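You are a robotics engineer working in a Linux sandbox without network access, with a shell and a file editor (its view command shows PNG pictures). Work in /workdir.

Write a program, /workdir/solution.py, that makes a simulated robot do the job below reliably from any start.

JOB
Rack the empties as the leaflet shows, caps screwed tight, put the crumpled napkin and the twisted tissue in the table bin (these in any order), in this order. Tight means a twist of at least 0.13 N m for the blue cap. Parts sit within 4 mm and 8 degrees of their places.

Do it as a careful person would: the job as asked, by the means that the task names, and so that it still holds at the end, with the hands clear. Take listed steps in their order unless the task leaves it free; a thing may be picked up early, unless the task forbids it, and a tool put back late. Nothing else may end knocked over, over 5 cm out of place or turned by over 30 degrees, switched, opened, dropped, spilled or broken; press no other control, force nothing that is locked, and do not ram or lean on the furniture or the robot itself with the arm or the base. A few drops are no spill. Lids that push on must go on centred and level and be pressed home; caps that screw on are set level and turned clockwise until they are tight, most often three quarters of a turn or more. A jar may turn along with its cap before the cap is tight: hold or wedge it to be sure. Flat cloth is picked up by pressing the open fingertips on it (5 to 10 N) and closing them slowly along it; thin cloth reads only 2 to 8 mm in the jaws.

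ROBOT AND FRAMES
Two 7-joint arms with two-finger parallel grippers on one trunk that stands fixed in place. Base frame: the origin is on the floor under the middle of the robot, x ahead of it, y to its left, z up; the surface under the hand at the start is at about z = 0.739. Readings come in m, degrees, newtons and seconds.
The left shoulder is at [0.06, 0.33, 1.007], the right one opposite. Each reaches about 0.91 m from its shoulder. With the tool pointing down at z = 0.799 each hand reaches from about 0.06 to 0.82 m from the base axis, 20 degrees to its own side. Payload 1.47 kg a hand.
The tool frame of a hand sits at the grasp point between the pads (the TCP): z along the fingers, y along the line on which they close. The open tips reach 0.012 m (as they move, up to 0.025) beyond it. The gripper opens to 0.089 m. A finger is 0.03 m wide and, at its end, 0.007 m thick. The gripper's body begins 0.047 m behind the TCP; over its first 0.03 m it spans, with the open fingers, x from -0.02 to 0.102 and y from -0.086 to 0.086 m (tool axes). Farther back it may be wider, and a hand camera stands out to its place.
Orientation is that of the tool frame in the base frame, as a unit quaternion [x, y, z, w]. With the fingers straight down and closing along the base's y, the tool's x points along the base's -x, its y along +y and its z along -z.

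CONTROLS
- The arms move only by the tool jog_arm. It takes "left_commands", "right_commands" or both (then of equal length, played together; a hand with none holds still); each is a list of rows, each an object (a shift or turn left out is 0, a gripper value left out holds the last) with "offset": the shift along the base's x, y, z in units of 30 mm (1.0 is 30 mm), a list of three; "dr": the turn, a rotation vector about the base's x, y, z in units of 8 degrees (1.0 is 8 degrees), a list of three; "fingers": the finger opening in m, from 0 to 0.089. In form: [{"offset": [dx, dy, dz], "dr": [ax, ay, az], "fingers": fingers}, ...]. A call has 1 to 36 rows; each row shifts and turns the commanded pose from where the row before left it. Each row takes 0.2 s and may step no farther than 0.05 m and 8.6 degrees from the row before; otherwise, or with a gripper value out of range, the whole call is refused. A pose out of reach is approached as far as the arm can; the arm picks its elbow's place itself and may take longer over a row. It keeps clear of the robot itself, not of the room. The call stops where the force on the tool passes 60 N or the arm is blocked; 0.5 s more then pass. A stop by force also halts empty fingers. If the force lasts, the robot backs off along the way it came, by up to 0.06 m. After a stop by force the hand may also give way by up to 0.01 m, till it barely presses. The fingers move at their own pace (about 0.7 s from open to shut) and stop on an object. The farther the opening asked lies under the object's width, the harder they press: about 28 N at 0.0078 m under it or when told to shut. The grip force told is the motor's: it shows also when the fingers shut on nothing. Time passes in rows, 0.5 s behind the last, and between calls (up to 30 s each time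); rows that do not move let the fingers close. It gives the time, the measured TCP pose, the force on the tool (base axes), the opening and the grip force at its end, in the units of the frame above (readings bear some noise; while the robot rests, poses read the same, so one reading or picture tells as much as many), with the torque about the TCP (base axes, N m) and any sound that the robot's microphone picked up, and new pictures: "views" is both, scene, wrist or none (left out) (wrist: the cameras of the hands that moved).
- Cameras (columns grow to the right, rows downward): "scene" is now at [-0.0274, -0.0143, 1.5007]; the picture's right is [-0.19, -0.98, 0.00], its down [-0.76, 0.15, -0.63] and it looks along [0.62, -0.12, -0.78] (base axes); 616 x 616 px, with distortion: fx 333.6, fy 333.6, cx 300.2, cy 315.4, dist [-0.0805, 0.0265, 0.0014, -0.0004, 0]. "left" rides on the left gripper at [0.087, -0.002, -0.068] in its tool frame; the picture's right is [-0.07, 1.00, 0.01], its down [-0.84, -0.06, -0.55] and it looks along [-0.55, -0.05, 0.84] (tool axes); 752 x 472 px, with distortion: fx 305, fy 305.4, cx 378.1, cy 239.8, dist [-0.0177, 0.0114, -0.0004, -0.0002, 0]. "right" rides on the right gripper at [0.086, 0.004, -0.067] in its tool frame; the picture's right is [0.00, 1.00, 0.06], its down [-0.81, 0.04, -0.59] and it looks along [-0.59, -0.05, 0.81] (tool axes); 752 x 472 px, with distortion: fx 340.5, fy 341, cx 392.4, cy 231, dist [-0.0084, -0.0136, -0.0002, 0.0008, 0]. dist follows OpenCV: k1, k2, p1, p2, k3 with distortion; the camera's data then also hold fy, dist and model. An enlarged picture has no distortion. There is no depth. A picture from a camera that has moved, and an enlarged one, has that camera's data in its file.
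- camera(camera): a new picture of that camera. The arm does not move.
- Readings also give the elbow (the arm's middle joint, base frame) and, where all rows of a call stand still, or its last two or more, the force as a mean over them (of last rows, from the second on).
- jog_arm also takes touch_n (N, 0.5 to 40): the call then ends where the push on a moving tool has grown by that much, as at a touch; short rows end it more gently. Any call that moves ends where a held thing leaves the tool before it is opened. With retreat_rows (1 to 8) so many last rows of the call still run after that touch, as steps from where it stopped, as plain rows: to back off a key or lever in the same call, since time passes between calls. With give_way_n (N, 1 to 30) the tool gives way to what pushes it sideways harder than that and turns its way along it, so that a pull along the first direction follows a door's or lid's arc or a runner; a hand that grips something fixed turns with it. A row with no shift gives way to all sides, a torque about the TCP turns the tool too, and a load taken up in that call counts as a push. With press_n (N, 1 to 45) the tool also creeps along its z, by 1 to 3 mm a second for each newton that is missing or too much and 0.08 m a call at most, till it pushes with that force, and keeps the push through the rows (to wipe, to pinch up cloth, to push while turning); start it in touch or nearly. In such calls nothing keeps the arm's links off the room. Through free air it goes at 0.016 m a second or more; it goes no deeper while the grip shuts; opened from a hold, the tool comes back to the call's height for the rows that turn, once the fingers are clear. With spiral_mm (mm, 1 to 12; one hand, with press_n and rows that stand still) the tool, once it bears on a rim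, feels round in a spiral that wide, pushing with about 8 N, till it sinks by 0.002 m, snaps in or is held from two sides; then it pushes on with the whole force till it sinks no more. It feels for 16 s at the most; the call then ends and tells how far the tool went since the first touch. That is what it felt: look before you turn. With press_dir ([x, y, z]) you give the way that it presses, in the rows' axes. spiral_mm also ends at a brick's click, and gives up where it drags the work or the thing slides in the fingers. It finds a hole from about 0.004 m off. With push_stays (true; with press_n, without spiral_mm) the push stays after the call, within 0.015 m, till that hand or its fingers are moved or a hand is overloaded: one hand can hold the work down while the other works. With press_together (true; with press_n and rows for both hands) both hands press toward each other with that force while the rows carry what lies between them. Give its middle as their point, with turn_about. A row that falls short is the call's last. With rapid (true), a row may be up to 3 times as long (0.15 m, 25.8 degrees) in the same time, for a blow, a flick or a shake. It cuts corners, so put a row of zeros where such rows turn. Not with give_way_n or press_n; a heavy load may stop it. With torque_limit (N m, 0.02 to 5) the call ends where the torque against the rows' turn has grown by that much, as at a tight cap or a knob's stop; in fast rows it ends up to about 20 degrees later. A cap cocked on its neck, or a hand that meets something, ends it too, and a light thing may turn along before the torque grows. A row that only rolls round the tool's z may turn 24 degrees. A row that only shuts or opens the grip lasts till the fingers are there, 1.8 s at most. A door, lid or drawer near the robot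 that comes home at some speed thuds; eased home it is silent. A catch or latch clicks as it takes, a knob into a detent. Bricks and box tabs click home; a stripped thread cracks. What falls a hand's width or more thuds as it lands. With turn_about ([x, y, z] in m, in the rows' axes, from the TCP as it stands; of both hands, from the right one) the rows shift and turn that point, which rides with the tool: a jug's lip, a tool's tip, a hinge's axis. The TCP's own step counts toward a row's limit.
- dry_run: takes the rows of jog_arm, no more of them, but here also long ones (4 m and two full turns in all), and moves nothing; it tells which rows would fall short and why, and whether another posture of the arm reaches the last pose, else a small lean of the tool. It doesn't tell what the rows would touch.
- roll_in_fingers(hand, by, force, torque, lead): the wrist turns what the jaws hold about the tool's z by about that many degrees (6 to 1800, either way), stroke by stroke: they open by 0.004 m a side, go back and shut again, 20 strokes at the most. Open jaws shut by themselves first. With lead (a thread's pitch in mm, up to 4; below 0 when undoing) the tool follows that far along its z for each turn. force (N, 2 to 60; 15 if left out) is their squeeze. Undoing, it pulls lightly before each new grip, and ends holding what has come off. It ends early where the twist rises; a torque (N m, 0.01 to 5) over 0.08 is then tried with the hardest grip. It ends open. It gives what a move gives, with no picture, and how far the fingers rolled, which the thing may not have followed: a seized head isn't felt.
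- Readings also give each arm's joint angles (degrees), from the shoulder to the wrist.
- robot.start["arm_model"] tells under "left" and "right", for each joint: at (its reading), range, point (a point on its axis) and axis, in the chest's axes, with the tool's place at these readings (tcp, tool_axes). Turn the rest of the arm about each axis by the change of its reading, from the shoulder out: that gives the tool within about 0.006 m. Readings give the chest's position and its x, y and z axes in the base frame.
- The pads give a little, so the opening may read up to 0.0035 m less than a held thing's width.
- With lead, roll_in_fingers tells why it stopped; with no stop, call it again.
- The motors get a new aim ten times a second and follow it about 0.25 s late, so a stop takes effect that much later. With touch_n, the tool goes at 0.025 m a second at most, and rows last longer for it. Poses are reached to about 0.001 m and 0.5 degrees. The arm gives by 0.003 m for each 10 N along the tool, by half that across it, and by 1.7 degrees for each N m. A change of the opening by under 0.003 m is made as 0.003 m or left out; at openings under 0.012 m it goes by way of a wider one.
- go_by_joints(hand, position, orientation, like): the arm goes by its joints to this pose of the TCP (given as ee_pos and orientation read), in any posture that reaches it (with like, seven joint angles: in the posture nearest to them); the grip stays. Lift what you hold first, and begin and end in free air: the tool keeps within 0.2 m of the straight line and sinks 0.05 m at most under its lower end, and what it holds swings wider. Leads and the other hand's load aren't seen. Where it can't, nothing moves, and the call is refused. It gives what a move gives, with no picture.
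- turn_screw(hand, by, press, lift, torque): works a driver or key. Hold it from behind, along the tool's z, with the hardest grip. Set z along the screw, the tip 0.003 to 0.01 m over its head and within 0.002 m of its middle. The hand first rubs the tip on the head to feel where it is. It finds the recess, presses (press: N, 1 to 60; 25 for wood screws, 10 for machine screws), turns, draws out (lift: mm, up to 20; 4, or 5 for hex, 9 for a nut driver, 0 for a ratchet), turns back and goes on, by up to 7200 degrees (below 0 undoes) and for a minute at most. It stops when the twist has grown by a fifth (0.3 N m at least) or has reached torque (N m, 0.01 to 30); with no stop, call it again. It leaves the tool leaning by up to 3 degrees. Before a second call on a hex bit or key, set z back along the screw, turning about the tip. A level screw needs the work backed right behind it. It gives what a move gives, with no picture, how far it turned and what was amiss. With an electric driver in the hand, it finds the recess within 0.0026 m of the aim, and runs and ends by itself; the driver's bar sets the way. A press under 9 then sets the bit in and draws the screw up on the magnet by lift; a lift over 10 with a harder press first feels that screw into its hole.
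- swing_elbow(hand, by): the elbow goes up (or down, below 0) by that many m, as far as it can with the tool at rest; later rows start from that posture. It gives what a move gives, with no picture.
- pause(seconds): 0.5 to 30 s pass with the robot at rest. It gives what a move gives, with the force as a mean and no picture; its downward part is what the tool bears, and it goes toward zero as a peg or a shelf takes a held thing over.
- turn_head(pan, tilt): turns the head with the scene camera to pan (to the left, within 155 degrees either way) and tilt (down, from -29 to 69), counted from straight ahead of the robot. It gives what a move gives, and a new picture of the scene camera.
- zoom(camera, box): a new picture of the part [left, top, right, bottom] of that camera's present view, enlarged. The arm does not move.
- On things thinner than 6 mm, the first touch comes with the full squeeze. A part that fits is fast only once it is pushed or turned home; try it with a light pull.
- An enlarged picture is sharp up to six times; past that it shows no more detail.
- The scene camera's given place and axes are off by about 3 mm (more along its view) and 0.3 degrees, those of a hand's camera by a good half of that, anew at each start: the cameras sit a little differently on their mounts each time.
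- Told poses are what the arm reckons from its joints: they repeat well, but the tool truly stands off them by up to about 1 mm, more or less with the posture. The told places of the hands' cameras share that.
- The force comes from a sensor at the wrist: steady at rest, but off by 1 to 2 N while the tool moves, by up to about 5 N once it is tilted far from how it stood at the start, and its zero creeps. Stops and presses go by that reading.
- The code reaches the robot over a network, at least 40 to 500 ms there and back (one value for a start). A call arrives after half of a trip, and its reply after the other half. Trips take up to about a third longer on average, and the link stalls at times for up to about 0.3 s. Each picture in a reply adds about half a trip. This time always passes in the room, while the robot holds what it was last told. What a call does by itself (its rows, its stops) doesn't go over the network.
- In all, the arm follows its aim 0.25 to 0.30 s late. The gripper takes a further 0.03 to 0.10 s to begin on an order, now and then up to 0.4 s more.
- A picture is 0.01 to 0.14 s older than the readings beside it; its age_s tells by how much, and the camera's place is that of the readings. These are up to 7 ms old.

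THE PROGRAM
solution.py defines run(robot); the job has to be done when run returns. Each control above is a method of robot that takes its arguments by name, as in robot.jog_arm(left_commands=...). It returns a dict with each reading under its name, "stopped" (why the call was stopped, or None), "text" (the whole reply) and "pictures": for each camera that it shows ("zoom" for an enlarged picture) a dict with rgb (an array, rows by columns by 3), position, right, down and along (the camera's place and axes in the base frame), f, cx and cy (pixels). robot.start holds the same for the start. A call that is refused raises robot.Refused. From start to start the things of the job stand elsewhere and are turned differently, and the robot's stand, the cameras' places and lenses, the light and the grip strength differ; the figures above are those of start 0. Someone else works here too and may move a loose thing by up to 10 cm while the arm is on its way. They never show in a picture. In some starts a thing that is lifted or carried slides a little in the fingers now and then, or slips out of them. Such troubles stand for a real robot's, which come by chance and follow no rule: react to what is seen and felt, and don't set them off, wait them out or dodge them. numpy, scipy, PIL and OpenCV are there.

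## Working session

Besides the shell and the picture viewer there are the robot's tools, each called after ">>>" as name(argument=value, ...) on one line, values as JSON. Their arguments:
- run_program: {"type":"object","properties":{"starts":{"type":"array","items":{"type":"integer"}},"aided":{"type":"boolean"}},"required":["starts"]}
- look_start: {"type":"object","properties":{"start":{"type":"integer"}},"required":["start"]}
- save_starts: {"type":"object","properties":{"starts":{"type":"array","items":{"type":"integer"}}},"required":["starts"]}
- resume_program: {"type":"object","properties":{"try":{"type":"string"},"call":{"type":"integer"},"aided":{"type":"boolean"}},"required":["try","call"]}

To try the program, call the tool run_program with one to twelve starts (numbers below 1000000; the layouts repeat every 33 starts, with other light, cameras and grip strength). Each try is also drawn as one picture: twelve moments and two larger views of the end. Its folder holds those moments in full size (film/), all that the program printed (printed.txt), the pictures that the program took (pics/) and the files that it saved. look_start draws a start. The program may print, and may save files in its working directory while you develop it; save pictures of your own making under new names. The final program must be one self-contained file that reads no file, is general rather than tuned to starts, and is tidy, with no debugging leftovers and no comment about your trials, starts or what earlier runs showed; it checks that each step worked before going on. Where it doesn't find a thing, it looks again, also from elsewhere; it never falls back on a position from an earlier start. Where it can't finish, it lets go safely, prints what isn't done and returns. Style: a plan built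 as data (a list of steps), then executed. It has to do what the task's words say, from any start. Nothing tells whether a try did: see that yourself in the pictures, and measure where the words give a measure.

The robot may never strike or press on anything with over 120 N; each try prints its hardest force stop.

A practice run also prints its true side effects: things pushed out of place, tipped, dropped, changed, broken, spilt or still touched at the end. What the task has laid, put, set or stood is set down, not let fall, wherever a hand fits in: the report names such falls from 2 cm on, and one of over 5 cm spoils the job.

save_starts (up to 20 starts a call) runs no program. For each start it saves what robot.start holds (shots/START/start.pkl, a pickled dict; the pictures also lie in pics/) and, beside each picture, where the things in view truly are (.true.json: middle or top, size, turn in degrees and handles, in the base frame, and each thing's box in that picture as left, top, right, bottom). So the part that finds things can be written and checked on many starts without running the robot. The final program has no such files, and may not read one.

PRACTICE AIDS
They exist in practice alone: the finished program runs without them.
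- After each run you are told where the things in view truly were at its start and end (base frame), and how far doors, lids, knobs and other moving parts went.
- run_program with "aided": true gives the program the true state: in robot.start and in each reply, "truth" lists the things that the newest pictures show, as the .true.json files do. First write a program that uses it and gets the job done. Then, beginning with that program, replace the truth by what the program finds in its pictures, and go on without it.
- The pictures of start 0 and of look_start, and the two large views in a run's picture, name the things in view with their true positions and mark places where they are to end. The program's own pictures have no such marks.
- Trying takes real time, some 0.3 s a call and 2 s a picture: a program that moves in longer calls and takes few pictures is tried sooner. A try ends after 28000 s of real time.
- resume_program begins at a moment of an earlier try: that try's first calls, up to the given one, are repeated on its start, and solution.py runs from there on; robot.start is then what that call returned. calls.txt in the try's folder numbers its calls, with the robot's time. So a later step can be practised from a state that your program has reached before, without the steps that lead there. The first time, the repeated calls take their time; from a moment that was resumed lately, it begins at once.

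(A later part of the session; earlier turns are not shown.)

```bash
cd /workdir && cat src/00_head.py src/05_steps.py src/10_world.py src/15_hand.py
```

```text
"""Clear the table: rack the empties as the leaflet shows, cap the bottles, bin the waste paper.

A hand's pose is written (x, y, z, yaw, tilt): the fingers always close along a level line, yaw is
the bearing of the hand's camera side and a positive tilt raises that side. Lengths are in metres,
angles in degrees.
"""
from collections import Counter
from contextlib import suppress
from dataclasses import dataclass, field, replace
from functools import lru_cache, partial
from itertools import product, takewhile

import cv2
import numpy as np
from scipy import ndimage
from scipy.optimize import least_squares
from scipy.sparse.csgraph import dijkstra
from scipy.spatial.transform import Rotation

UP = np.array([0.0, 0.0, 1.0])
SIDES = ("left", "right")
ROUGH_LEVEL = 0.739     # of the table, as the task tells it; the true level is seen and felt
ALL_ROUND = np.arange(-180.0, 180.0, 10.0)


class Setback(Exception):
    """A step went wrong in a way that a fresh look and another attempt may mend."""


def unit(v):
    return v / np.maximum(np.linalg.norm(v, axis=-1, keepdims=True), 1e-12)


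def dot(a, b):
    return np.sum(a * b, axis=-1)


def bearing(angle):
    """The level unit vector at this angle from the base's x."""
    a = np.radians(angle)
    return np.stack([np.cos(a), np.sin(a), np.zeros_like(a)], axis=-1)


def angle_of(v):
    return np.degrees(np.arctan2(v[..., 1], v[..., 0]))


def wrap(angle):
    return (angle + 180.0) % 360.0 - 180.0


def gap(a, b):
    """The level distance between two points."""
    return float(np.hypot(a[0] - b[0], a[1] - b[1]))


def tool_axes(yaw, tilt):
    """The tool's x, y and z as the columns of a matrix."""
    yaw, tilt = np.broadcast_arrays(np.asarray(yaw, float), np.asarray(tilt, float))
    out, t = bearing(yaw), np.radians(tilt)[..., None]
    return np.stack([out * np.cos(t) + UP * np.sin(t), bearing(yaw - 90.0),
                     out * np.sin(t) - UP * np.cos(t)], axis=-1)


def raised(pose, rise):
    return pose + [0, 0, rise, 0, 0]


def between(a, b, step, turn):
    """Poses from just after a up to b, at most a step and a turn apart."""
    d = np.asarray(b) - a
    n = int(np.ceil(max(np.linalg.norm(d[:3]) / step, np.hypot(d[3], d[4]) / turn, 1.0)))
    return a + d * (np.arange(1, n + 1) / n)[:, None]


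# ---------------------------------------------------------------------------------------------
# The plan
# ---------------------------------------------------------------------------------------------

@dataclass(frozen=True, eq=False)
class Step:
    action: str         # the method of Job that carries it out
    thing: str = None
    hole: str = None    # of the caddy, as seen by one who reads the leaflet

    def __str__(self):
        return " ".join(filter(None, (self.action.replace("_", " "), self.thing, self.hole and f"({self.hole})")))


PLAN = [
    Step("get_bearings"),
    Step("free_the_hemmed_in"),
    Step("rack", "bottle", "back left"),
    Step("rack", "bottle", "back middle"),
    Step("screw_on", "cap", "back left"),
    Step("screw_on", "cap", "back middle"),
    Step("rack", "can", "back right"),
    Step("rack", "glass", "front left"),
    Step("rack", "glass", "front middle"),
    Step("rack", "cup", "front right"),
    Step("throw_away", "paper"),
    Step("throw_away", "paper"),
    Step("look_it_over"),
]


# ---------------------------------------------------------------------------------------------
# The things of the job
# ---------------------------------------------------------------------------------------------

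# How the inner or upper side of an edge differs from the other one, in brightness and in blueness.
ANY, BRIGHTER, BLUER, LESS_BLUE = (0, 0), (1, 0), (0, 1), (0, -1)
# The part of a ring that shows. A rim shows whole from its own end, an end-on ring only from near the axis.
FRONT, BACK, WHOLE, RIM, END_ON = range(5)


@dataclass(frozen=True)
class Kind:
    """A round thing at scale 1: its shape, its looks and how it is held."""
    name: str
    profile: tuple          # (height, radius) from the foot up
    rings: tuple = ()       # edges round it: (height, radius, part, contrast)
    sides: tuple = ()       # stretches of its silhouette: (from height, to height, contrast)
    patches: tuple = ()     # level discs of one colour: (height, radius, colour)
    flank: tuple = ()       # the patches that it shows on its side, if they are others
    rest: float = 90.0      # how far from upright it lies on a level top
    give: float = 0.0       # how much lower it then lies than its shape suggests
    bite: float = 0.0       # how far below the top the fingertips reach
    squeeze: tuple = ()     # how far under its width the fingers first close on it as it stands, and as it lies
    hold: float = 1.3       # the grip force that is enough to carry it
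    likely: float = 0.2     # how well it has to match the pictures to count as seen on the table
    distinct: float = 0.48  # how much of its outline has to show to tell it from its empty place in the caddy


KINDS = {kind.name: kind for kind in (
    Kind("bottle", rest=92.0, give=0.0036, bite=0.014, squeeze=(.0008, .0018), hold=0.55, distinct=0.3,
         profile=((0, .020), (.003, .0255), (.007, .028), (.120, .028), (.130, .026), (.142, .0205), (.152, .0140),
                  (.172, .0134)),
         rings=((.1555, .0152, FRONT, BLUER), (.1585, .0135, FRONT, LESS_BLUE),
                (.1585, .0152, BACK, BLUER), (.1555, .0130, BACK, LESS_BLUE),
                (.157, .0154, END_ON, ANY), (.157, .0128, END_ON, ANY), (.121, .028, END_ON, ANY),
                (.108, .028, FRONT, LESS_BLUE), (.064, .028, FRONT, BRIGHTER),
                (.008, .028, FRONT, BRIGHTER), (.001, .0215, FRONT, BRIGHTER)),
         sides=((.012, .055, ANY), (.076, .104, BLUER), (.118, .145, ANY)),
         patches=((.088, .023, "blue"), (.030, .015, "other"), (.135, .010, "other"))),
    Kind("can", bite=0.028, squeeze=(.0001, .0001), hold=0.55,
         profile=((0, .022), (.011, .0263), (.120, .0263), (.134, .0222)),
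         rings=((.134, .0218, RIM, ANY), (.134, .0218, RIM, ANY), (.116, .0263, FRONT, BLUER),
                (.116, .0263, FRONT, BLUER), (.012, .0263, RIM, ANY)),
         sides=((.014, .058, ANY), (.072, .118, ANY)),
         patches=((.065, .012, "yellow"), (.105, .008, "yellow"), (.134, .014, "other"))),
    Kind("glass", rest=87.7, bite=0.025, squeeze=(.005, .005), likely=0.33,
         profile=((0, .0255), (.088, .029)),
         rings=((.088, .0290, WHOLE, ANY), (.088, .0290, BACK, ANY), (.088, .0275, FRONT, ANY),
                (.010, .0235, WHOLE, ANY), (0, .0255, FRONT, ANY)),
         sides=((.008, .038, ANY), (.048, .078, ANY)),
         patches=((.050, .015, "other"), (.010, .015, "amber"), (.080, .018, "other"))),
    Kind("cup", rest=84.5, bite=0.022, squeeze=(.007, .011), likely=0.4, distinct=0.64,
         profile=((0, .022), (.069, .0272), (.072, .0295)),
         rings=((.0712, .0296, WHOLE, ANY), (.0712, .0296, BACK, ANY), (.0712, .0268, FRONT, ANY),
                (0, .022, FRONT, ANY)),
         sides=((.006, .030, ANY), (.039, .063, ANY)),
         patches=((.072, .024, "pale"),), flank=((.036, .016, "amber"),)),
    Kind("cap", bite=0.012, squeeze=(.012, .012), likely=0.3, distinct=0.62,
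         profile=((0, .0163), (.015, .0163)),
         rings=((.0147, .0160, BACK, ANY), (.0147, .0160, BACK, BLUER), (.015, .0148, FRONT, ANY),
                (.0003, .0158, FRONT, ANY), (.0003, .0158, FRONT, BLUER)),
         sides=((.002, .013, BLUER),),
         patches=((.015, .012, "blue"),)),
    Kind("bin", likely=0.35,
         profile=((0, .0592), (.124, .0685), (.130, .070)),
         rings=((.128, .0712, BACK, BLUER), (.128, .0708, WHOLE, ANY), (.129, .0672, WHOLE, ANY),
                (0, .0592, FRONT, ANY)),
         sides=((.010, .055, ANY), (.070, .115, BLUER)),
         patches=((.130, .050, "dark"), (.065, .040, "dark"))),
    Kind("paper", profile=((0, .6), (.2, 1), (.8, 1), (1, .6))),
)}
NECK = replace(KINDS["bottle"], rings=KINDS["bottle"].rings[:7], sides=((.162, .170, ANY),))
CAP_SEATED = 0.0125     # how far a tight cap reaches down over the neck
PAPER_MIDDLE = 0.015    # the height of a paper's middle above the table
PAPER_PINCH = 0.012     # the opening that holds a paper


@dataclass(eq=False)
class Thing:
    kind: Kind
    foot: np.ndarray        # the middle of its underside
    axis: np.ndarray        # from the foot to the top
    scale: np.ndarray       # along the axis, and across it

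    @property
    def profile(self):
        return (np.array(self.kind.profile) * self.scale).T

    @property
    def height(self):
        return self.profile[0, -1]

    @property
    def middle(self):
        return self.at(self.height / 2)

    @property
    def slant(self):
        return float(np.degrees(np.arccos(np.clip(self.axis[..., 2].max(), -1, 1))))

    @property
    def toppled(self):
        return self.slant > 5 and self.kind.name != "paper"

    @property
    def patches(self):
        return self.kind.flank if self.kind.flank and self.slant > 55 else self.kind.patches

    def set_down(self, spot, yaw=0.0):
        """The thing standing on a spot; a paper lies there, along this bearing."""
        if self.kind.name == "paper":
            return replace(self, foot=spot + PAPER_MIDDLE * UP - bearing(yaw) * self.height / 2, axis=bearing(yaw))
        return replace(self, foot=spot, axis=UP)

    def laid_down(self, spot, yaw, slant=None):
        """The thing on its side, or propped at a slant, with its middle over a spot and its top toward a bearing."""
        slant = np.radians(self.kind.rest if slant is None else slant)
        heights, radii = self.profile
        rise = np.max((radii - self.kind.give) * np.sin(slant) - (heights - self.height / 2) * np.cos(slant))
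        axis = bearing(yaw) * np.sin(slant) + UP * np.cos(slant)
        return replace(self, foot=spot + rise * UP - axis * self.height / 2, axis=axis)

    def at(self, height):
        return self.foot + height * self.axis

    def radius(self, height):
        return np.interp(height, *self.profile)

    def skin(self, levels=9):
        """Points all over its surface."""
        heights = np.union1d(np.linspace(0, self.height, levels), self.profile[0])[:, None, None]
        one = unit(np.cross(self.axis, [0.6, 0.0, 0.8]))
        turn = np.linspace(0, 2 * np.pi, 16, endpoint=False)[:, None]
        spokes = np.cos(turn) * one + np.sin(turn) * np.cross(self.axis, one)
        return (self.at(heights) + self.radius(heights) * spokes).reshape(-1, 3)

    def distance(self, points):
        """How far points lie outside it."""
        along = (points - self.foot) @ self.axis
        beside = np.linalg.norm(points - self.at(along[..., None]), axis=-1) - self.radius(along)
        if self.kind.name == "bin":
            beside = np.maximum(beside, np.minimum(-beside - 0.007, 1.0) * (along > 0.01))
        return outside(beside, np.maximum(-along, along - self.height))

    def outline(self, eye):
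        """Points on the edges that an eye sees, the edges' directions and contrasts, and which of them face it.

        The foot and the axis may hold many poses at once.
        """
        foot, axis = self.foot[..., None, :], self.axis[..., None, :]
        if self.kind.name == "cap":     # its outline is the same from both ends
            away = dot(eye - foot, axis)[..., None] < self.height / 2
            foot, axis = foot + away * self.height * axis, np.where(away, -axis, axis)
        rise = dot(eye - foot, axis)
        out = eye - foot - rise[..., None] * axis
        span, out = np.linalg.norm(out, axis=-1), unit(out)
        rings = np.repeat([(*ring, *contrast) for *ring, contrast in self.kind.rings], 24, axis=0)
        sides = np.repeat([(height, *contrast) for low, high, contrast in self.kind.sides
                           for height in np.linspace(low, high, 5)], 2, axis=0)
        height = np.concatenate([rings[:, 0], sides[:, 0]]) * self.scale[0]
        radius = np.concatenate([rings[:, 1] * self.scale[1], self.radius(height[len(rings):])])
        slope = (self.radius(height + 0.001) - self.radius(height - 0.001)) / 0.002
        index = np.arange(len(height))
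        ring, hand = index < len(rings), (-1) ** index
        grazing = (radius + slope * (rise - height)) / np.maximum(span, 1e-6)
        turn = np.where(ring, (index + 0.38 * (index // 24)) * np.pi / 12, np.arccos(np.clip(grazing, -1, 1)) * hand)
        spoke = np.cos(turn)[..., None] * out + np.sin(turn)[..., None] * np.cross(axis, out)
        direction = np.where(ring[:, None], np.cross(axis, spoke), hand[:, None] * (axis + slope[:, None] * spoke))
        front, beyond = np.cos(turn) >= grazing, (rise - height) * np.sign(height - self.height / 2)
        shows = front, ~front, True, front | (beyond > 0), span < 0.6 * beyond
        facing = np.where(ring, np.choose(np.resize(rings[:, 2], len(ring)).astype(int), shows), np.abs(grazing) < 0.9)
        return (foot + height[:, None] * axis + radius[:, None] * spoke, direction,
                np.vstack([rings[:, 3:], sides[:, 1:]]), facing)


def carried(load, place, axes):
    """A load, which is a thing given in the tool frame, in the base frame."""
    return replace(load, foot=place + load.foot @ axes.T, axis=load.axis @ axes.T)


def as_load(thing, place, axes):
    return replace(thing, foot=(thing.foot - place) @ axes, axis=thing.axis @ axes)


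def outside(*beyond):
    """The distance from a body, given how far points lie beyond each pair of its faces."""
    beyond = np.array(np.broadcast_arrays(*beyond))
    return np.linalg.norm(np.maximum(beyond, 0), axis=0) + np.minimum(beyond.max(0), 0)


def border(corners, count):
    """Points along the sides of a polygon, and the sides' directions."""
    corners = np.asarray(corners, float)
    sides = np.roll(corners, -1, axis=0) - corners
    points = corners[:, None] + np.linspace(0.06, 0.94, count)[:, None] * sides[:, None]
    return points.reshape(-1, 3), np.repeat(unit(sides), count, axis=0)


@dataclass(eq=False)
class Fixture:
    """Something that stands on the table and faces the robot. Its own axes run right, back and up."""
    place: np.ndarray
    yaw: float              # the bearing of its back
    scale: float = 1.0

    def point(self, local):
        """Base coordinates of its own; the place and the yaw may hold many poses at once."""
        right, back, up = np.moveaxis(np.asarray(local, float) * self.scale, -1, 0)[..., None]
        place, yaw = self.place, np.asarray(self.yaw)
        if yaw.ndim:
            place, yaw = place[:, None], yaw[:, None]
        return place + right * bearing(yaw - 90) + back * bearing(yaw) + up * UP

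    def local(self, points):
        return [(points - self.place) @ axis for axis in (bearing(self.yaw - 90), bearing(self.yaw), UP)]

    def outline(self, eye):
        """Its edges, run so that the brighter side lies on their left."""
        points, directions = self.edges()
        start = self.point(points)
        return start, self.point(points + directions) - start, np.array([BRIGHTER]), True


class Caddy(Fixture):
    HALF = np.array([0.135, 0.090])
    TOP, FLOOR = 0.040, 0.006
    HOLES = {"back left": (-.09, .045, .0293), "back middle": (0, .045, .0293), "back right": (.09, .045, .0278),
             "front left": (-.09, -.038, .0280), "front middle": (0, -.038, .0280), "front right": (.09, -.038, .0260)}

    def hole(self, name):
        """The middle of a hole's floor."""
        return self.point([*self.HOLES[name][:2], self.FLOOR])

    def face(self, margin=0.0):
        return [(*(self.HALF + margin) * corner, self.TOP) for corner in ((-1, -1), (1, -1), (1, 1), (-1, 1))]

    def edges(self):
        turn = np.arange(0.0, 360.0, 10.0)
        rims = [([u, v, self.TOP] + r * bearing(turn), bearing(turn - 90)) for u, v, r in self.HOLES.values()]
        return [np.vstack(part) for part in zip(border(self.face(), 16), *rims)]

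    def patches(self):
        """Points that look pale, and points that do not."""
        webs = [(u, v, self.TOP) for u in (-.045, .045) for v in (-.04, 0, .04)]
        holes = np.array([(u, v + 0.012, self.TOP) for u, v, _ in self.HOLES.values()])
        return np.vstack([webs, border(self.face(-0.012), 3)[0]]), np.vstack([holes, border(self.face(0.015), 4)[0]])

    def skin(self):
        top = np.array(self.face())
        return self.point(np.vstack([top, top * [1, 1, 0]]))

    def distance(self, points):
        right, back, up = self.local(points)
        half = self.HALF * self.scale
        return outside(np.abs(right) - half[0], np.abs(back) - half[1], up - self.TOP * self.scale)


class Leaflet(Fixture):
    """A board that leans back. Its place is the middle of its lower edge."""
    HALF, RIDGE, TOP, DEPTH = 0.210, 0.142, 0.268, 0.195

    def face(self, margin=0.0):
        half, low, high = self.HALF + margin, -margin / self.TOP, 1 + margin / self.TOP
        return [(u, self.RIDGE * k, self.TOP * k) for u, k in ((-half, low), (half, low), (half, high), (-half, high))]

    def edges(self):
        return border(self.face(), 24)

    def patches(self):
        return border(self.face(-0.02), 5)[0], border(self.face(0.02), 5)[0]

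    def skin(self):
        return self.point([*self.face(), (-self.HALF, self.DEPTH, 0), (self.HALF, self.DEPTH, 0)])

    def distance(self, points):
        right, back, up = (v / self.scale for v in self.local(points))
        before = (up * self.RIDGE - back * self.TOP) / np.hypot(self.TOP, self.RIDGE)
        section = np.max([before, up - self.TOP, back - self.DEPTH], axis=0)
        return outside(np.abs(right) - self.HALF, section) * self.scale


@dataclass
class Table:
    WIDTH = 1.29
    centre: np.ndarray
    yaw: float
    half: np.ndarray

    def point(self, deep, wide):
        """The point of the top at these fractions (-1 to 1) away from the robot and to the left."""
        deep, wide = np.broadcast_arrays(np.asarray(deep, float), np.asarray(wide, float))
        return (self.centre + deep[..., None] * self.half[0] * bearing(self.yaw)
                + wide[..., None] * self.half[1] * bearing(self.yaw + 90))

    def grid(self, step):
        deep, wide = (np.arange(-1, 1, step / half) for half in self.half)
        return self.point(deep[:, None], wide[None, :])

    def distance(self, points):
        """How far points lie from the wall that stands at the table's right end."""
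        return (points - self.centre) @ bearing(self.yaw + 90) + self.half[1]


@dataclass
class World:
    """What is known of the table and all that is on it."""
    table: Table
    caddy: Caddy = None
    leaflet: Leaflet = None
    bin: Thing = None
    loose: list = field(default_factory=list)
    done: list = field(default_factory=list)        # steps of the plan
    setbacks: int = 0                               # in the present step

    @property
    def level(self):
        return self.table.centre[2]

    def racked(self, step):
        """The thing of a step as it sits when the step is done."""
        thing = Thing(KINDS[step.thing], self.caddy.hole(step.hole), UP, np.full(2, self.caddy.scale))
        if step.thing == "cap":
            thing.foot = thing.at((KINDS["bottle"].profile[-1][0] - CAP_SEATED) * self.caddy.scale)
        return thing

    def in_caddy(self):
        return [self.racked(step) for step in self.done if step.hole]

    def bodies(self):
        return [body for body in (self.caddy, self.leaflet, self.bin, *self.loose, *self.in_caddy()) if body]

    def after(self, thing, *moved):
        """The world as it would be with a loose thing taken away, or moved."""
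        return replace(self, loose=[other for other in self.loose if other is not thing] + list(moved))

    def missing(self):
        """How many things of each name the open steps need that are not known to lie on the table."""
        needed = Counter(step.thing for step in PLAN if step.thing and step not in self.done)
        return needed - Counter(thing.kind.name for thing in self.loose)


# ---------------------------------------------------------------------------------------------
# The shape and reach of the arms
# ---------------------------------------------------------------------------------------------

SHOULDER = {"left": np.array([0.06, 0.33, 1.007]), "right": np.array([0.06, -0.33, 1.007])}
WIDE_OPEN = 0.088
FINGER_LINK = 0.055


def splay(opening):
    """The angle, in radians, of the links that carry the fingers."""
    return np.arcsin((opening / 2 - 0.0088) / FINGER_LINK)


def fingertip(opening):
    """How far the fingertips reach beyond the TCP."""
    return FINGER_LINK * np.cos(splay(opening)) - 0.0293


def hand_parts(opening):
    """Convex parts of a hand in its tool frame, each a stack of sections (z, x from, x to, y from, y to)."""
    tip, pad, knee = fingertip(opening), opening / 2, splay(opening) + 0.47
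    knee_y, knee_z = FINGER_LINK * np.sin(knee) + 0.036, FINGER_LINK * np.cos(knee) - 0.089
    finger = [
        [(tip, -.016, .016, pad, pad + .007), (tip - .015, -.016, .016, pad, pad + .014),
         (tip - .055, -.016, .016, pad, pad + .020)],
        [(tip - .042, -.010, .010, pad + .005, pad + .020), (knee_z, -.010, .010, pad, knee_y),
         (-.095, -.010, .010, .020, .052)],
    ]
    body = [
        [(-.047, -.023, .023, -.030, .030), (-.075, -.026, .026, -.052, .052), (-.140, -.037, .037, -.052, .052)],
        [(-.062, .070, .113, -.020, .020), (-.110, .070, .113, -.020, .020), (-.140, .030, .050, -.020, .020)],
        [(-.092, -.058, -.030, -.020, .020), (-.126, -.058, -.030, -.020, .020)],
        [(-.140, -.042, .042, -.042, .042), (-.300, -.045, .045, -.045, .045)],
    ]
    mirrored = [[(z, x0, x1, -y1, -y0) for z, x0, x1, y0, y1 in part] for part in finger]
    return [np.array(part) for part in (finger[0], mirrored[0], finger[1], mirrored[1], *body)]


def corners_of(part):
    return np.array([(x, y, z) for z, x0, x1, y0, y1 in part for x in (x0, x1) for y in (y0, y1)])


def surface_of(part):
    """Points all over a part, the closer together the nearer it is to the fingertips."""
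    step = 0.011 if part[0, 0] > -0.1 else 0.03

    def spread(a, b):
        return np.linspace(a, b, int(abs(b - a) / step) + 2)

    levels = np.unique(np.concatenate([spread(a, b) for a, b in zip(part[:, 0], part[1:, 0])]))
    points = []
    for z in levels:
        x0, x1, y0, y1 = (np.interp(-z, -part[:, 0], side) for side in part.T[1:])
        points += [(x, y, z) for x in spread(x0, x1) for y in spread(y0, y1)
                   if z == levels[-1] or x in (x0, x1) or y in (y0, y1)]
    return np.array(points)


@lru_cache(maxsize=None)
def hand_points(millimetres):
    """Points on the two fingers, and on the rest of the hand, at this opening."""
    clouds = [surface_of(part) for part in hand_parts(millimetres / 1000)]
    return np.vstack(clouds[:2]), np.vstack(clouds[2:])


def to_base(poses, points):
    """Points of the tool frame in the base frame, for one pose or many."""
    return poses[..., None, :3] + points @ np.swapaxes(tool_axes(poses[..., 3], poses[..., 4]), -1, -2)


def posture(side, poses):
    """For the elbow-up arm at these poses: its slack in reaching them, the last joint's roll, elbow and wrist."""
    upper, lower = 0.2977, 0.3512
    axes = tool_axes(poses[..., 3], poses[..., 4])
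    along, target = axes[..., 2], poses[..., :3] - SHOULDER[side]
    forearm = ahead = unit(target * [1, 1, 0])
    for _ in range(8):
        offset = unit(forearm - along * dot(forearm, along)[..., None])
        wrist = target - 0.247 * along - 0.076 * offset
        span = np.linalg.norm(wrist, axis=-1, keepdims=True)
        reach, out = np.clip(span, 0.1, upper + lower - 1e-4), unit(wrist * [1, 1, 0])
        bend = np.arccos((lower ** 2 + reach ** 2 - upper ** 2) / (2 * lower * reach))
        slope = np.arccos(wrist[..., 2:] / span) + bend
        forearm = out * np.sin(slope + 0.2225) + UP * np.cos(slope + 0.2225)
    guess = poses[..., 3] - angle_of(target)
    roll = np.degrees(np.arctan2(dot(np.cross(axes[..., 0], offset), along), dot(offset, axes[..., 0])))
    roll = guess + wrap(roll - guess)
    slack = np.min([0.632 - span[..., 0], span[..., 0] - 0.27, dot(wrist, ahead) - 0.04,
                    (156 - np.abs(roll)) / 1000, (60 - np.abs(roll - guess)) / 1000,
                    (0.97 - dot(forearm, along)) / 2], axis=0)
    wrist = wrist + SHOULDER[side]
    return slack, roll, wrist - lower * (out * np.sin(slope) + UP * np.cos(slope)), wrist
```

```bash
cd /workdir && cat src/20_view.py src/25_find.py src/27_stock.py
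```

```text
# ---------------------------------------------------------------------------------------------
# Pictures
# ---------------------------------------------------------------------------------------------

@dataclass
class Camera:
    """What has been learnt about a camera: how it sits on its mount, and how it renders colours."""
    doubt: np.ndarray       # how far the told place may be off, in metres and radians
    mount: np.ndarray = field(default_factory=lambda: np.zeros(6))
    wood: np.ndarray = None
    white: np.ndarray = field(default_factory=lambda: np.zeros(2))


class View:
    """A picture together with its camera's place and lens."""

    def __init__(self, camera, picture, robot_parts=()):
        self.camera = camera
        self.log = np.log(cv2.GaussianBlur(picture["rgb"].astype(np.float32), (0, 0), 0.7) + 6.0)
        speckle = np.abs(cv2.Laplacian(self.log, -1)).mean(-1)
        self.grain = cv2.medianBlur(cv2.convertScaleAbs(speckle, alpha=500), 21) / np.float32(500)
        self.told = (np.array(picture["position"], float),
                     np.array([picture[k] for k in ("right", "down", "along")], float))
        self.focal = np.array([picture["f"], picture.get("fy", picture["f"])], float)
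        self.centre = np.array([picture["cx"], picture["cy"]], float)
        self.dist = np.array(picture.get("dist", np.zeros(5)), float)
        self.size = np.array(self.log.shape[1::-1])
        self.robot_parts = robot_parts
        self.colours = None
        self.cover([])

    @property
    def origin(self):
        return self.told[0] + self.camera.mount[:3] @ self.told[1]

    @property
    def axes(self):
        return cv2.Rodrigues(self.camera.mount[3:])[0] @ self.told[1]

    @property
    def tint(self):
        """How red and how blue each pixel is against its green, whatever its brightness."""
        return self.log[..., ::2] - self.log[..., 1:2]

    def project(self, points):
        """Pixels of points; what lies behind or far beside the camera lands outside the picture."""
        p = (points - self.origin) @ self.axes.T
        xy = p[..., :2] / np.maximum(p[..., 2:], 1e-3)
        xy /= np.maximum(np.abs(xy).max(-1, keepdims=True) / 20, 1)
        if self.dist.any():
            k1, k2, p1, p2, k3 = self.dist
            x, y = np.moveaxis(np.clip(xy, -1.6, 1.6), -1, 0)
            r2 = np.minimum(x * x + y * y, 2.4)
            xy = xy * (1 + r2 * (k1 + r2 * (k2 + r2 * k3)))[..., None] + np.stack(
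                [2 * p1 * x * y + p2 * (r2 + 2 * x * x), p1 * (r2 + 2 * y * y) + 2 * p2 * x * y], axis=-1)
        return xy * self.focal + self.centre

    def sharpness(self, point):
        """Pixels per metre at a point."""
        return self.focal[0] / max((point - self.origin) @ self.axes[2], 0.03)

    def cover(self, bodies):
        """From now on, leave out the pixels that show the robot or one of these bodies."""
        self.hidden = np.zeros(self.log.shape[:2], np.uint8)
        for points in [*self.robot_parts, *(body.skin() for body in bodies)]:
            points = points[(points - self.origin) @ self.axes[2] > 0.005]
            if len(points) > 2:
                cv2.fillConvexPoly(self.hidden, cv2.convexHull(np.round(self.project(points)).astype(np.int32)), 1)
        self.hidden = cv2.dilate(self.hidden, np.ones((5, 5), np.uint8))
        self.hidden[[0, 1, -2, -1]] = self.hidden[:, [0, 1, -2, -1]] = 1

    def cover_before(self, thing, bodies):
        """Cover those of the bodies that stand apart from a thing, between it and the camera."""
        points = np.vstack([thing.skin()[::3], thing.middle])
        rays = self.origin + np.linspace(0.2, 0.96, 48)[:, None, None] * (points - self.origin)
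        self.cover([body for body in bodies if body.distance(rays).min() < 0.003 and body.distance(points).min() > 0])

    def cells(self, pixels):
        """The rows and columns of pixels, and which of them are not covered."""
        u, v = np.moveaxis(np.clip(pixels + 0.5, 0, self.size - 1).astype(int), -1, 0)
        return (v, u), self.hidden[v, u] == 0

    def box_round(self, points):
        """The box for zoom() that shows these points, in the picture's own proportions."""
        pixels = np.clip(self.project(points), 0, self.size)
        low, high = pixels.min(0), pixels.max(0)
        half = self.size / 2 * np.clip(np.max((high - low) / self.size), 1 / 6, 1.0)
        middle = np.clip((low + high) / 2, half, self.size - half)
        return [int(round(v)) for v in (*(middle - half), *(middle + half))]

    def colour(self, name):
        """How much each pixel has of a named colour, from 0 to 1."""
        if self.colours is None:
            off = self.tint - self.camera.wood
            wood = (np.abs(off).max(-1) < 0.1) & (self.hidden == 0)
            light = self.log[..., 1] - (np.median(self.log[..., 1][wood]) if wood.sum() > 500 else 4.0)
            blue = ramp((self.tint - self.camera.white) @ [-1, 1], 0.05, 0.35)
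            grey = ramp(-off[..., 0], 0.15, 0.35)
            pale = ramp(light, 0.35, 0.8) * ramp(-off[..., 0], 0.1, 0.25) * (1 - blue)
            glare = (light > 0.9) & (cv2.morphologyEx(light, cv2.MORPH_GRADIENT, np.ones((5, 5))) < 0.03)
            self.colours = {
                "blue": blue,
                "yellow": ramp(-off[..., 1], 0.35, 0.75),
                "amber": ramp(-off[..., 1], 0.05, 0.22) * ramp(light, 0.0, 0.2),
                "pale": pale,
                "crumpled": pale * (1 - 0.42 * ndimage.maximum_filter(glare, 13)),
                "dark": ramp(-light, -0.5, 0.2) * grey,
                "other": ramp(-off[..., 0], 0.05, 0.16) * ramp(light, -0.15, 0.1),
            }
        return self.colours[name]

    def trace(self, body, reach):
        """A body's edges in this picture: pixels, normals, which can be seen, and how strong an edge of the
        right contrast there is at each whole pixel up to this reach to both sides."""
        points, directions, contrasts, facing = body.outline(self.origin)
        pixels = self.project(points)
        normals = unit(self.project(points + 1e-3 * directions) - pixels)[..., ::-1] * [1, -1]
        cells, shown = self.cells(pixels)
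        probes = np.concatenate(np.broadcast_arrays(pixels, normals, contrasts), -1, dtype=np.float32).reshape(-1, 3, 2)
        strength = np.vstack([self.edges(*batch.swapaxes(0, 1), reach)
                              for batch in np.array_split(probes, len(probes) // 20000 + 1)]).reshape(*shown.shape, -1)
        noise = 1.5 * self.grain[cells][..., None]
        return pixels, normals, facing & shown, np.sqrt(np.maximum(strength ** 2 - noise ** 2, 0))

    def edges(self, pixels, normals, contrasts, reach):
        """The strength of steps and ridges along a short line through each pixel."""
        line = pixels[:, None] + np.arange(-reach - 2, reach + 3, dtype=np.float32)[:, None] * normals[:, None]
        values = cv2.remap(self.log, line, None, cv2.INTER_LINEAR, borderMode=cv2.BORDER_REPLICATE)
        step = values[:, 3:-1] - values[:, 1:-3]
        ridge = values[:, 2:-2] - (values[:, 4:] + values[:, :-4]) / 2
        light = np.exp(values[..., 1] - values[..., 1].max(-1, keepdims=True))
        signed = contrasts[:, :1] * (light[:, 3:-1] - light[:, 1:-3]) + contrasts[:, 1:] * (step[..., 2] - step[..., 0])
        return np.where(contrasts.any(-1, keepdims=True), np.maximum(signed, 0),
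                        np.sqrt(np.mean(step ** 2 + ridge ** 2, axis=-1)))


def ramp(value, low, high):
    return np.clip((value - low) / (high - low), 0, 1)


def colour_share(views, colour, points):
    """The mean of a colour over the last axis of points, held down where little of them is seen."""
    total, seen = 0.0, 0.3 * points.shape[-2]
    for view in views:
        cells, shown = view.cells(view.project(points))
        total, seen = total + (view.colour(colour)[cells] * shown).sum(-1), seen + shown.sum(-1)
    return total / seen


def edge_share(views, body, slack):
    """How much of a body's outline lies on edges, within a slack; and how much of it is seen at all."""
    total, seen = 0.0, 0.0
    for view in views:
        middle = body.outline(view.origin)[0].reshape(-1, 3).mean(0)
        *_, shown, strength = view.trace(body, int(slack * view.sharpness(middle) + 0.5))
        total, seen = total + (ramp(strength.max(-1), 0.04, 0.16) * shown).mean(-1), seen + shown.mean(-1)
    return total / (seen + 0.1), seen


def plainest(views, poses, slack):
    """The index of that one of a body's many poses for which its edges speak most."""
    share, seen = edge_share(views, poses, slack)
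    return np.argmax((share - 0.3) * seen)


def snap(build, start, doubt, views, reaches):
    """Adjust figures, each within about its doubt, till the body built from them lies on the pictures' edges."""
    start, doubt = np.asarray(start, float), np.asarray(doubt, float)
    scaled = np.zeros(len(start))
    for reach in reaches:
        body, matches = build(start + scaled * doubt), []
        for view in views:
            span = int(reach * view.sharpness(body.skin().mean(0))) + 2
            pixels, normals, shown, strength = view.trace(body, span)
            if shown.sum() < 5:
                continue
            peak = 1 + np.argmax((strength * np.exp(-(np.arange(-span, span + 1) / span) ** 2))[:, 1:-1], axis=1)
            before, at, after = (strength[np.arange(len(peak)), peak + k] for k in (-1, 0, 1))
            offset = peak - span + np.clip((after - before) / (2 * np.maximum(2 * at - before - after, 1e-6)), -1, 1)
            weight = shown * ramp(at, 0.03, 0.16) / (0.25 * span)
            matches.append((view, dot(pixels, normals) + offset, normals, weight))

        def misfit(figures):
            trial = build(start + figures * doubt)
            errors = [weight * (dot(view.project(trial.outline(view.origin)[0]), normals) - target)
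                      for view, target, normals, weight in matches]
            errors = np.concatenate([np.zeros(0), *errors])
            return np.concatenate([0.5 * np.sign(errors) * np.sqrt(np.log1p(errors ** 2)), figures])

        scaled = least_squares(misfit, scaled, diff_step=None, xtol=1e-3, ftol=1e-4, max_nfev=12).x
    return build(start + scaled * doubt)


# ---------------------------------------------------------------------------------------------
# Finding things in pictures
# ---------------------------------------------------------------------------------------------

FINE = (0.004, 0.002, 0.001)        # how far an edge is sought in the rounds of a fit


def best_run(values):
    """Start, end and sum of the stretch with the largest sum."""
    total = np.concatenate([[0.0], np.cumsum(values)])
    end = int(np.argmax(total - np.minimum.accumulate(total)))
    start = int(np.argmin(total[:end + 1]))
    return start, end, total[end] - total[start]


def wood_tint(view, points):
    """The table's tint, from points of which many lie on it."""
    cells, shown = view.cells(view.project(points))
    tints = view.tint[cells][shown]
    wood = np.median(tints[tints[:, 0] > np.median(tints[:, 0])], axis=0)
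    return np.median(tints[np.abs(tints - wood).max(-1) < 0.15], axis=0)


def find_table(view, z):
    """The rectangle on level z that the table's colour fills best."""
    ahead = angle_of(view.axes[2])
    steps = np.arange(-1.0, 1.0, 0.01)
    middle = 0.7 * bearing(ahead) + z * UP

    def plan(yaw):
        return middle + steps[:, None, None] * bearing(yaw) + steps[None, :, None] * bearing(yaw + 90)

    wood = wood_tint(view, plan(ahead)[75:110, 60:140])
    gain = (np.abs(view.tint - wood).max(axis=-1) < 0.3 * wood[0]) - 0.3
    best = None
    for yaw in ahead + np.arange(-40.0, 40.0, 0.5):
        where, shown = view.cells(view.project(plan(yaw)))
        cells = gain[where] * shown
        rows = (75, 120)
        for _ in range(3):
            *cols, _ = best_run(cells[rows[0]:rows[1]].sum(0))
            *rows, total = best_run(cells[:, cols[0]:cols[1]].sum(1))
        if best is None or total > best[0]:
            best = total, yaw, (np.array([rows, cols]) - 100.5) * 0.01
    _, yaw, ends = best
    ends[1, 0] = max(ends[1, 0], ends[1, 1] - Table.WIDTH)
    centre = middle + ends[0].mean() * bearing(yaw) + ends[1].mean() * bearing(yaw + 90)
    return Table(centre, yaw, (ends[:, 1] - ends[:, 0]) / 2)


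def find_fixture(views, shape, places, yaws, scales):
    """The pale fixture that best matches the pictures, fitted to their edges, and how well it does."""
    pale, rest = shape(np.zeros(3), 0.0).patches()
    inside = shape(np.zeros(3), np.median(yaws)).point(pale.mean(0))
    places = places[np.argsort(-colour_share(views, "pale", places[:, None] + inside))[:1500]]
    found = []
    for scale in scales:
        poses = shape(np.repeat(places, len(yaws), axis=0), np.tile(yaws, len(places)), scale)
        best = np.argmax(colour_share(views, "pale", poses.point(pale))
                         - colour_share(views, "pale", poses.point(rest)))
        fit = snap(lambda f: shape(f[:3], *f[3:]), [*poses.place[best], poses.yaw[best], scale],
                   [0.02, 0.02, 0.005, 5, 0.04], views, (0.025, 0.015, 0.008, 0.004))
        found.append((edge_share(views, fit, 0.004)[0], fit))
    return max(found, key=lambda pair: pair[0])[::-1]


def align_cameras(views, caddy, doubt, reaches):
    """Fit the caddy and the cameras' mounts together, and return the caddy."""
    cameras = list({id(view.camera): view.camera for view in views}.values())

    def build(figures):
        for camera, mount in zip(cameras, figures[5:].reshape(-1, 6)):
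            camera.mount = mount
        return Caddy(figures[:3], *figures[3:5])

    return snap(build, np.concatenate([caddy.place, [caddy.yaw, caddy.scale], *(c.mount for c in cameras)]),
                np.concatenate([doubt, *(c.doubt for c in cameras)]), views, reaches)


def disc(radius):
    """The middle of a level disc, and six points round it."""
    return np.vstack([np.zeros(3), radius * bearing(np.arange(0.0, 360.0, 60.0))])


def likeness(views, thing):
    """How well the colours of a thing, in one pose or many, agree with the pictures."""
    def share(height, points, colour):
        return colour_share(views, colour, thing.at(height * thing.scale[0])[..., None, :] + points)

    shares = [share(height, disc(radius), colour) for height, radius, colour in thing.patches]
    height, _, colour = thing.patches[0]
    around = share(height, disc(thing.profile[1].max() + 0.012)[1:], colour)
    return np.maximum(shares[0] - 0.6 * around, 0) * np.mean(np.add(shares, 0.3), axis=0)


def shifted(thing, figures):
    """A thing moved by x and y and turned on the table, by one set of these figures or many."""
    axis = Rotation.from_rotvec(figures[..., 2:3] * UP, degrees=True).apply(thing.axis)
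    return replace(thing, foot=thing.middle + figures[..., :3] * [1, 1, 0] - axis * thing.height / 2, axis=axis)


def refit(views, thing, reaches, growth=1e-6):
    """The thing moved along the table, turned if it lies and grown if it may, till it meets the pictures' edges."""
    return snap(lambda figures: replace(shifted(thing, figures), scale=thing.scale + figures[3:]),
                np.zeros(5), [0.01, 0.01, 6.0, growth, growth], views, reaches)


def find_near(views, thing, spread):
    """A thing where its edges are best seen within this spread of where it was, and how well they are."""
    steps = np.arange(-spread, spread + 0.001, 0.002)
    turns = range(-90, 90, 10) if thing.kind.name == "cap" else (-4, 0, 4)
    moves = np.array(list(product(steps, steps, turns if thing.toppled else [0])))
    best = moves[plainest(views, shifted(thing, moves), 0.001)]
    thing = refit(views, shifted(thing, best), FINE[1:])
    return thing, edge_share(views, thing, 0.0005)[0]


def guess_pose(views, thing, places, slant, slack):
    """The pose at this slant, on one of these places, in which a thing best matches the pictures."""
    thing = thing.laid_down(np.zeros(3), np.arange(0.0, 360.0, 5.0 if slant % 180 else 360.0), slant)
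    height, radius, colour = thing.patches[0]
    marks = thing.at(height * thing.scale[0])
    share = colour_share(views, colour, places[:, None] + marks[0] * UP + disc(radius / 2)[[0, 1, 3, 5]])
    places = places[np.argsort(-share)[:250 if slant % 180 else 4000]]
    thing.foot = (places[:, None] + thing.foot - marks * [1, 1, 0]).reshape(-1, 3)
    thing.axis = np.tile(thing.axis, (len(places), 1))
    colours = likeness(views, thing)
    keep = np.argsort(-colours)[:1200 if slant % 180 else 600]
    thing.foot, thing.axis = thing.foot[keep], thing.axis[keep]
    best = np.argmax(np.sqrt(colours[keep]) * edge_share(views, thing, slack)[0])
    return replace(thing, foot=thing.foot[best], axis=thing.axis[best])


def find_standing(views, thing, places):
    slack, growth = (0.006, 0.05) if thing.kind.name == "bin" else (0.003, 1e-6)
    return refit(views, guess_pose(views, thing, places, 0, slack), (2 * slack, slack, 0.002), growth)


def find_lying(views, thing, places):
    thing = refit(views, guess_pose(views, thing, places, thing.kind.rest, 0.003), (0.006, 0.003, 0.002))
    ways_round = [find_near(views, shifted(thing, np.array([0.0, 0.0, turn])), 0.02)[0] for turn in (0, 180)]
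    return max(thing, *ways_round, key=partial(match, views))


def find_propped(views, thing, places, slant):
    """A thing that has come to rest anyhow, at about this slant."""
    thing = guess_pose(views, thing, places, slant, 0.005)

    def build(figures):
        axis = unit(thing.axis + figures[3:])
        return replace(thing, foot=thing.middle + figures[:3] - axis * thing.height / 2, axis=axis)

    return snap(build, np.zeros(6), [0.01] * 3 + [0.15] * 3, views, (0.008, 0.006, *FINE))


def match(views, thing):
    return float(np.sqrt(likeness(views, thing)) * edge_share(views, thing, 0.0015)[0])


def find_paper(views, plan, step):
    """The largest lump on this grid of table points that could be a wad of paper, or None."""
    white = colour_share(views, "crumpled", plan[..., None, :] + 0.012 * UP) > 0.55
    lumps, count = ndimage.label(ndimage.binary_opening(white), np.ones((3, 3)))
    rim = np.ones_like(white)
    rim[1:-1, 1:-1] = False
    paper, largest = None, 0.0004
    for label in set(range(1, count + 1)) - set(lumps[rim]):
        spots = plan[lumps == label]
        area = len(spots) * step ** 2
        axis = np.linalg.svd(spots - spots.mean(0), full_matrices=False)[2][0]
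        frame = np.array([axis, np.cross(UP, axis)])
        low, high = np.percentile((spots - spots.mean(0)) @ frame.T, [1, 99], axis=0)
        length, width = high - low + step
        if largest < area < 0.004 and length < 0.13 and width < 0.065:
            foot = spots.mean(0) + (low[0] - step / 2) * axis + PAPER_MIDDLE * UP
            paper, largest = Thing(KINDS["paper"], foot, axis, np.array([length, np.clip(width / 2, .014, .022)])), area
    return paper


def find_close(view, thing, spread, lenience=0.0):
    """A thing as one picture from close by shows it, within this spread of where it should be; or None."""
    if thing.kind.name == "paper":
        spine = thing.at(np.linspace(0.3, 0.7, 9)[:, None] * thing.height)
        return thing if colour_share([view], "other", spine) + 3 * lenience > 0.5 else None
    found, share = find_near([view], thing, spread)
    return found if share + lenience > (0.35 if thing.toppled else 0.48) else None


def is_mouth_up(view, cap):
    """Whether a cap shows a bright rim round a darker inside."""
    spokes = cap.radius(0) * bearing(ALL_ROUND)
    rim, inside = (view.log[..., 1][view.cells(view.project(cap.at(cap.height) + np.multiply.outer(parts, spokes)))[0]]
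                   for parts in ((0.85, 0.93), (0.6, 0.7)))
    return np.percentile(rim.max(0) - inside.mean(0), 30) > 0.10


def follow_caddy(views, caddy, reaches):
    """The caddy moved along the table till it meets the pictures' edges, and how well the part that is seen does."""
    caddy = snap(lambda f: Caddy(caddy.place + [f[0], f[1], 0], caddy.yaw + f[2], caddy.scale),
                 np.zeros(3), [0.01, 0.01, 3.0], views, reaches)
    share, seen = edge_share(views, caddy, 0.0015)
    return caddy, share + 0.05 / (seen + 0.1)


def find_load(view, load, place, axes):
    """A load as it has swung, and perhaps slid, between the pads."""
    ways = np.array([np.cross([0, 1, 0], UP @ axes), [0, 1, 0], -UP @ axes])     # out, across and down
    pads = np.array([0, 0, 0.012])

    def build(figures):
        turn = Rotation.from_rotvec(figures[..., 3:] @ ways[:2], degrees=True)
        foot = pads + turn.apply(load.foot - pads) + figures[..., :3] @ ways
        return carried(replace(load, foot=foot, axis=turn.apply(load.axis)), place, axes)

    slides = np.array([(out / 1000, 0, down / 1000, 0, swing)
                       for out, down, swing in product(range(-8, 9, 2), range(-36, 40, 3), range(-15, 16, 3))])
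    slides = slides[slides[:, 2] < -(load.at(load.height) - 2 * pads) @ ways[2]]
    stayed = snap(build, np.zeros(5), [0.0004, 0.0003, 0.001, 1.0, 1.0], [view], FINE)
    slid = snap(build, slides[plainest([view], build(slides), 0.001)], [0.002, 0.0003, 0.002, 2.0, 2.0], [view], FINE)
    gain = edge_share([view], slid, 0.0007)[0] - edge_share([view], stayed, 0.0007)[0]
    return as_load(slid if gain > 0.12 else stayed, place, axes)


# ---------------------------------------------------------------------------------------------
# Taking stock of the table
# ---------------------------------------------------------------------------------------------

SLANTS = (0, 20, 40, 62, 85, 112)       # at which a thing that has fallen is sought


def locate_fixtures(world, wholes, views):
    """Bring caddy and leaflet up to date. The first sight of them also teaches each camera's colours."""
    table, share = world.table, 0.0
    for view in wholes:
        view.camera.wood = wood_tint(view, table.grid(0.02))
    if world.caddy:
        for view in views:
            view.cover([body for body in world.bodies() if isinstance(body, Thing)])
        caddy, share = follow_caddy(views, world.caddy, (0.008, *FINE))
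    if share < 0.6:
        for view in views:
            view.cover([])
        caddy, _ = find_fixture(wholes, Caddy, table.grid(0.01).reshape(-1, 3),
                                table.yaw + np.arange(-75, 76, 7.5), [1.0])
        if world.caddy:
            caddy = Caddy(np.array([*caddy.place[:2], world.level]), caddy.yaw, world.caddy.scale)
        else:
            caddy = align_cameras(views, caddy, [0.02, 0.02, 0.01, 8, 0.06], (0.012, 0.006, 0.003, 0.002))
        caddy, share = follow_caddy(views, caddy, (0.008, *FINE))
    if share < 0.35:
        raise Setback("the caddy is not to be seen")
    world.caddy, table.centre[2] = caddy, caddy.place[2]
    if world.leaflet is None:
        for view in wholes:
            cells, _ = view.cells(view.project(caddy.point(caddy.patches()[0])))
            view.camera.white = np.median(view.tint[cells], axis=0)
        for view in wholes + views:
            view.colours = None
            view.cover([caddy])
        world.leaflet, _ = find_fixture(wholes, Leaflet, table.grid(0.015).reshape(-1, 3),
                                        table.yaw + np.arange(-30, 31, 5), [0.94, 1.0, 1.06])


def search(views, world, name):
    """The best match for a thing anywhere in reach that no known body accounts for, or None."""
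    for view in views:
        view.cover(world.bodies())
    if name == "paper":
        return find_paper(views, world.table.grid(0.003)[4:-4, 4:-4], 0.003)
    places = world.table.grid(0.004)[3:-3, 3:-3].reshape(-1, 3)
    reach = np.min([np.linalg.norm((places - shoulder)[:, :2], axis=1) for shoulder in SHOULDER.values()], axis=0)
    places, kind = places[reach < 0.96], KINDS[name]
    thing = Thing(kind, places[0], UP, np.full(2, 1.0 if name == "bin" else world.caddy.scale))
    beside = world.caddy.distance(places)
    best = find_standing(views, thing, places[beside > 0])
    share = match(views, best)
    if name == "bottle" or (name != "bin" and (share < 0.5 or world.done)):
        lying = find_lying(views, thing, places[beside > 0])
        if (lying_share := match(views, lying)) > share + 0.08:
            best, share = lying, lying_share
    if name != "bin" and share < 0.6 and world.done:
        for view in views:
            view.cover([body for body in world.bodies() if body is not world.caddy])
        places = np.vstack([places, *(places[beside < 0] + rise * Caddy.TOP * UP for rise in (0.5, 1.0))])
        propped = max((find_propped(views, thing, places, slant) for slant in SLANTS), key=partial(match, views))
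        if (propped_share := match(views, propped) - 0.15) > share:
            best, share = propped, propped_share
    return best if share > kind.likely else None


def follow(views, world, thing):
    """A known thing where it is now, or None if it is gone. What can't be seen is taken to have stayed."""
    spot, others = np.array([*thing.middle[:2], world.level]), [body for body in world.bodies() if body is not thing]
    if thing.kind.name == "paper":
        for view in views:
            view.cover(others)
        steps = np.arange(-0.07, 0.07, 0.002)[:, None]
        found = find_paper(views, spot + steps[:, None] * [1, 0, 0] + steps * [0, 1, 0], 0.002)
    else:
        for view in views:
            view.cover_before(thing, others)
        resting = thing.laid_down(spot, angle_of(thing.axis)) if thing.toppled else thing.set_down(spot)
        found, share = find_near(views, resting, 0.008)
        if thing is world.bin and not world.done:
            found = refit(views, found, FINE, 0.05)
        found = found if share > 0.5 and match(views, found) > thing.kind.likely else None
    seen = sum(view.cells(view.project(thing.skin()))[1].mean() for view in views)
    return found or (thing if seen < 0.7 else None)


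def take_stock(world, views):
    """Bring the bin and the loose things up to date, the plainest to see first."""
    world.bin = world.bin and follow(views, world, world.bin)
    world.loose = list(filter(None, [follow(views, world, thing) for thing in world.loose]))
    world.bin = world.bin or search(views, world, "bin")
    for name in ("cup", "can", "bottle", "paper", "cap", "glass"):
        while world.missing()[name] and (thing := search(views, world, name)):
            world.loose.append(thing)
```

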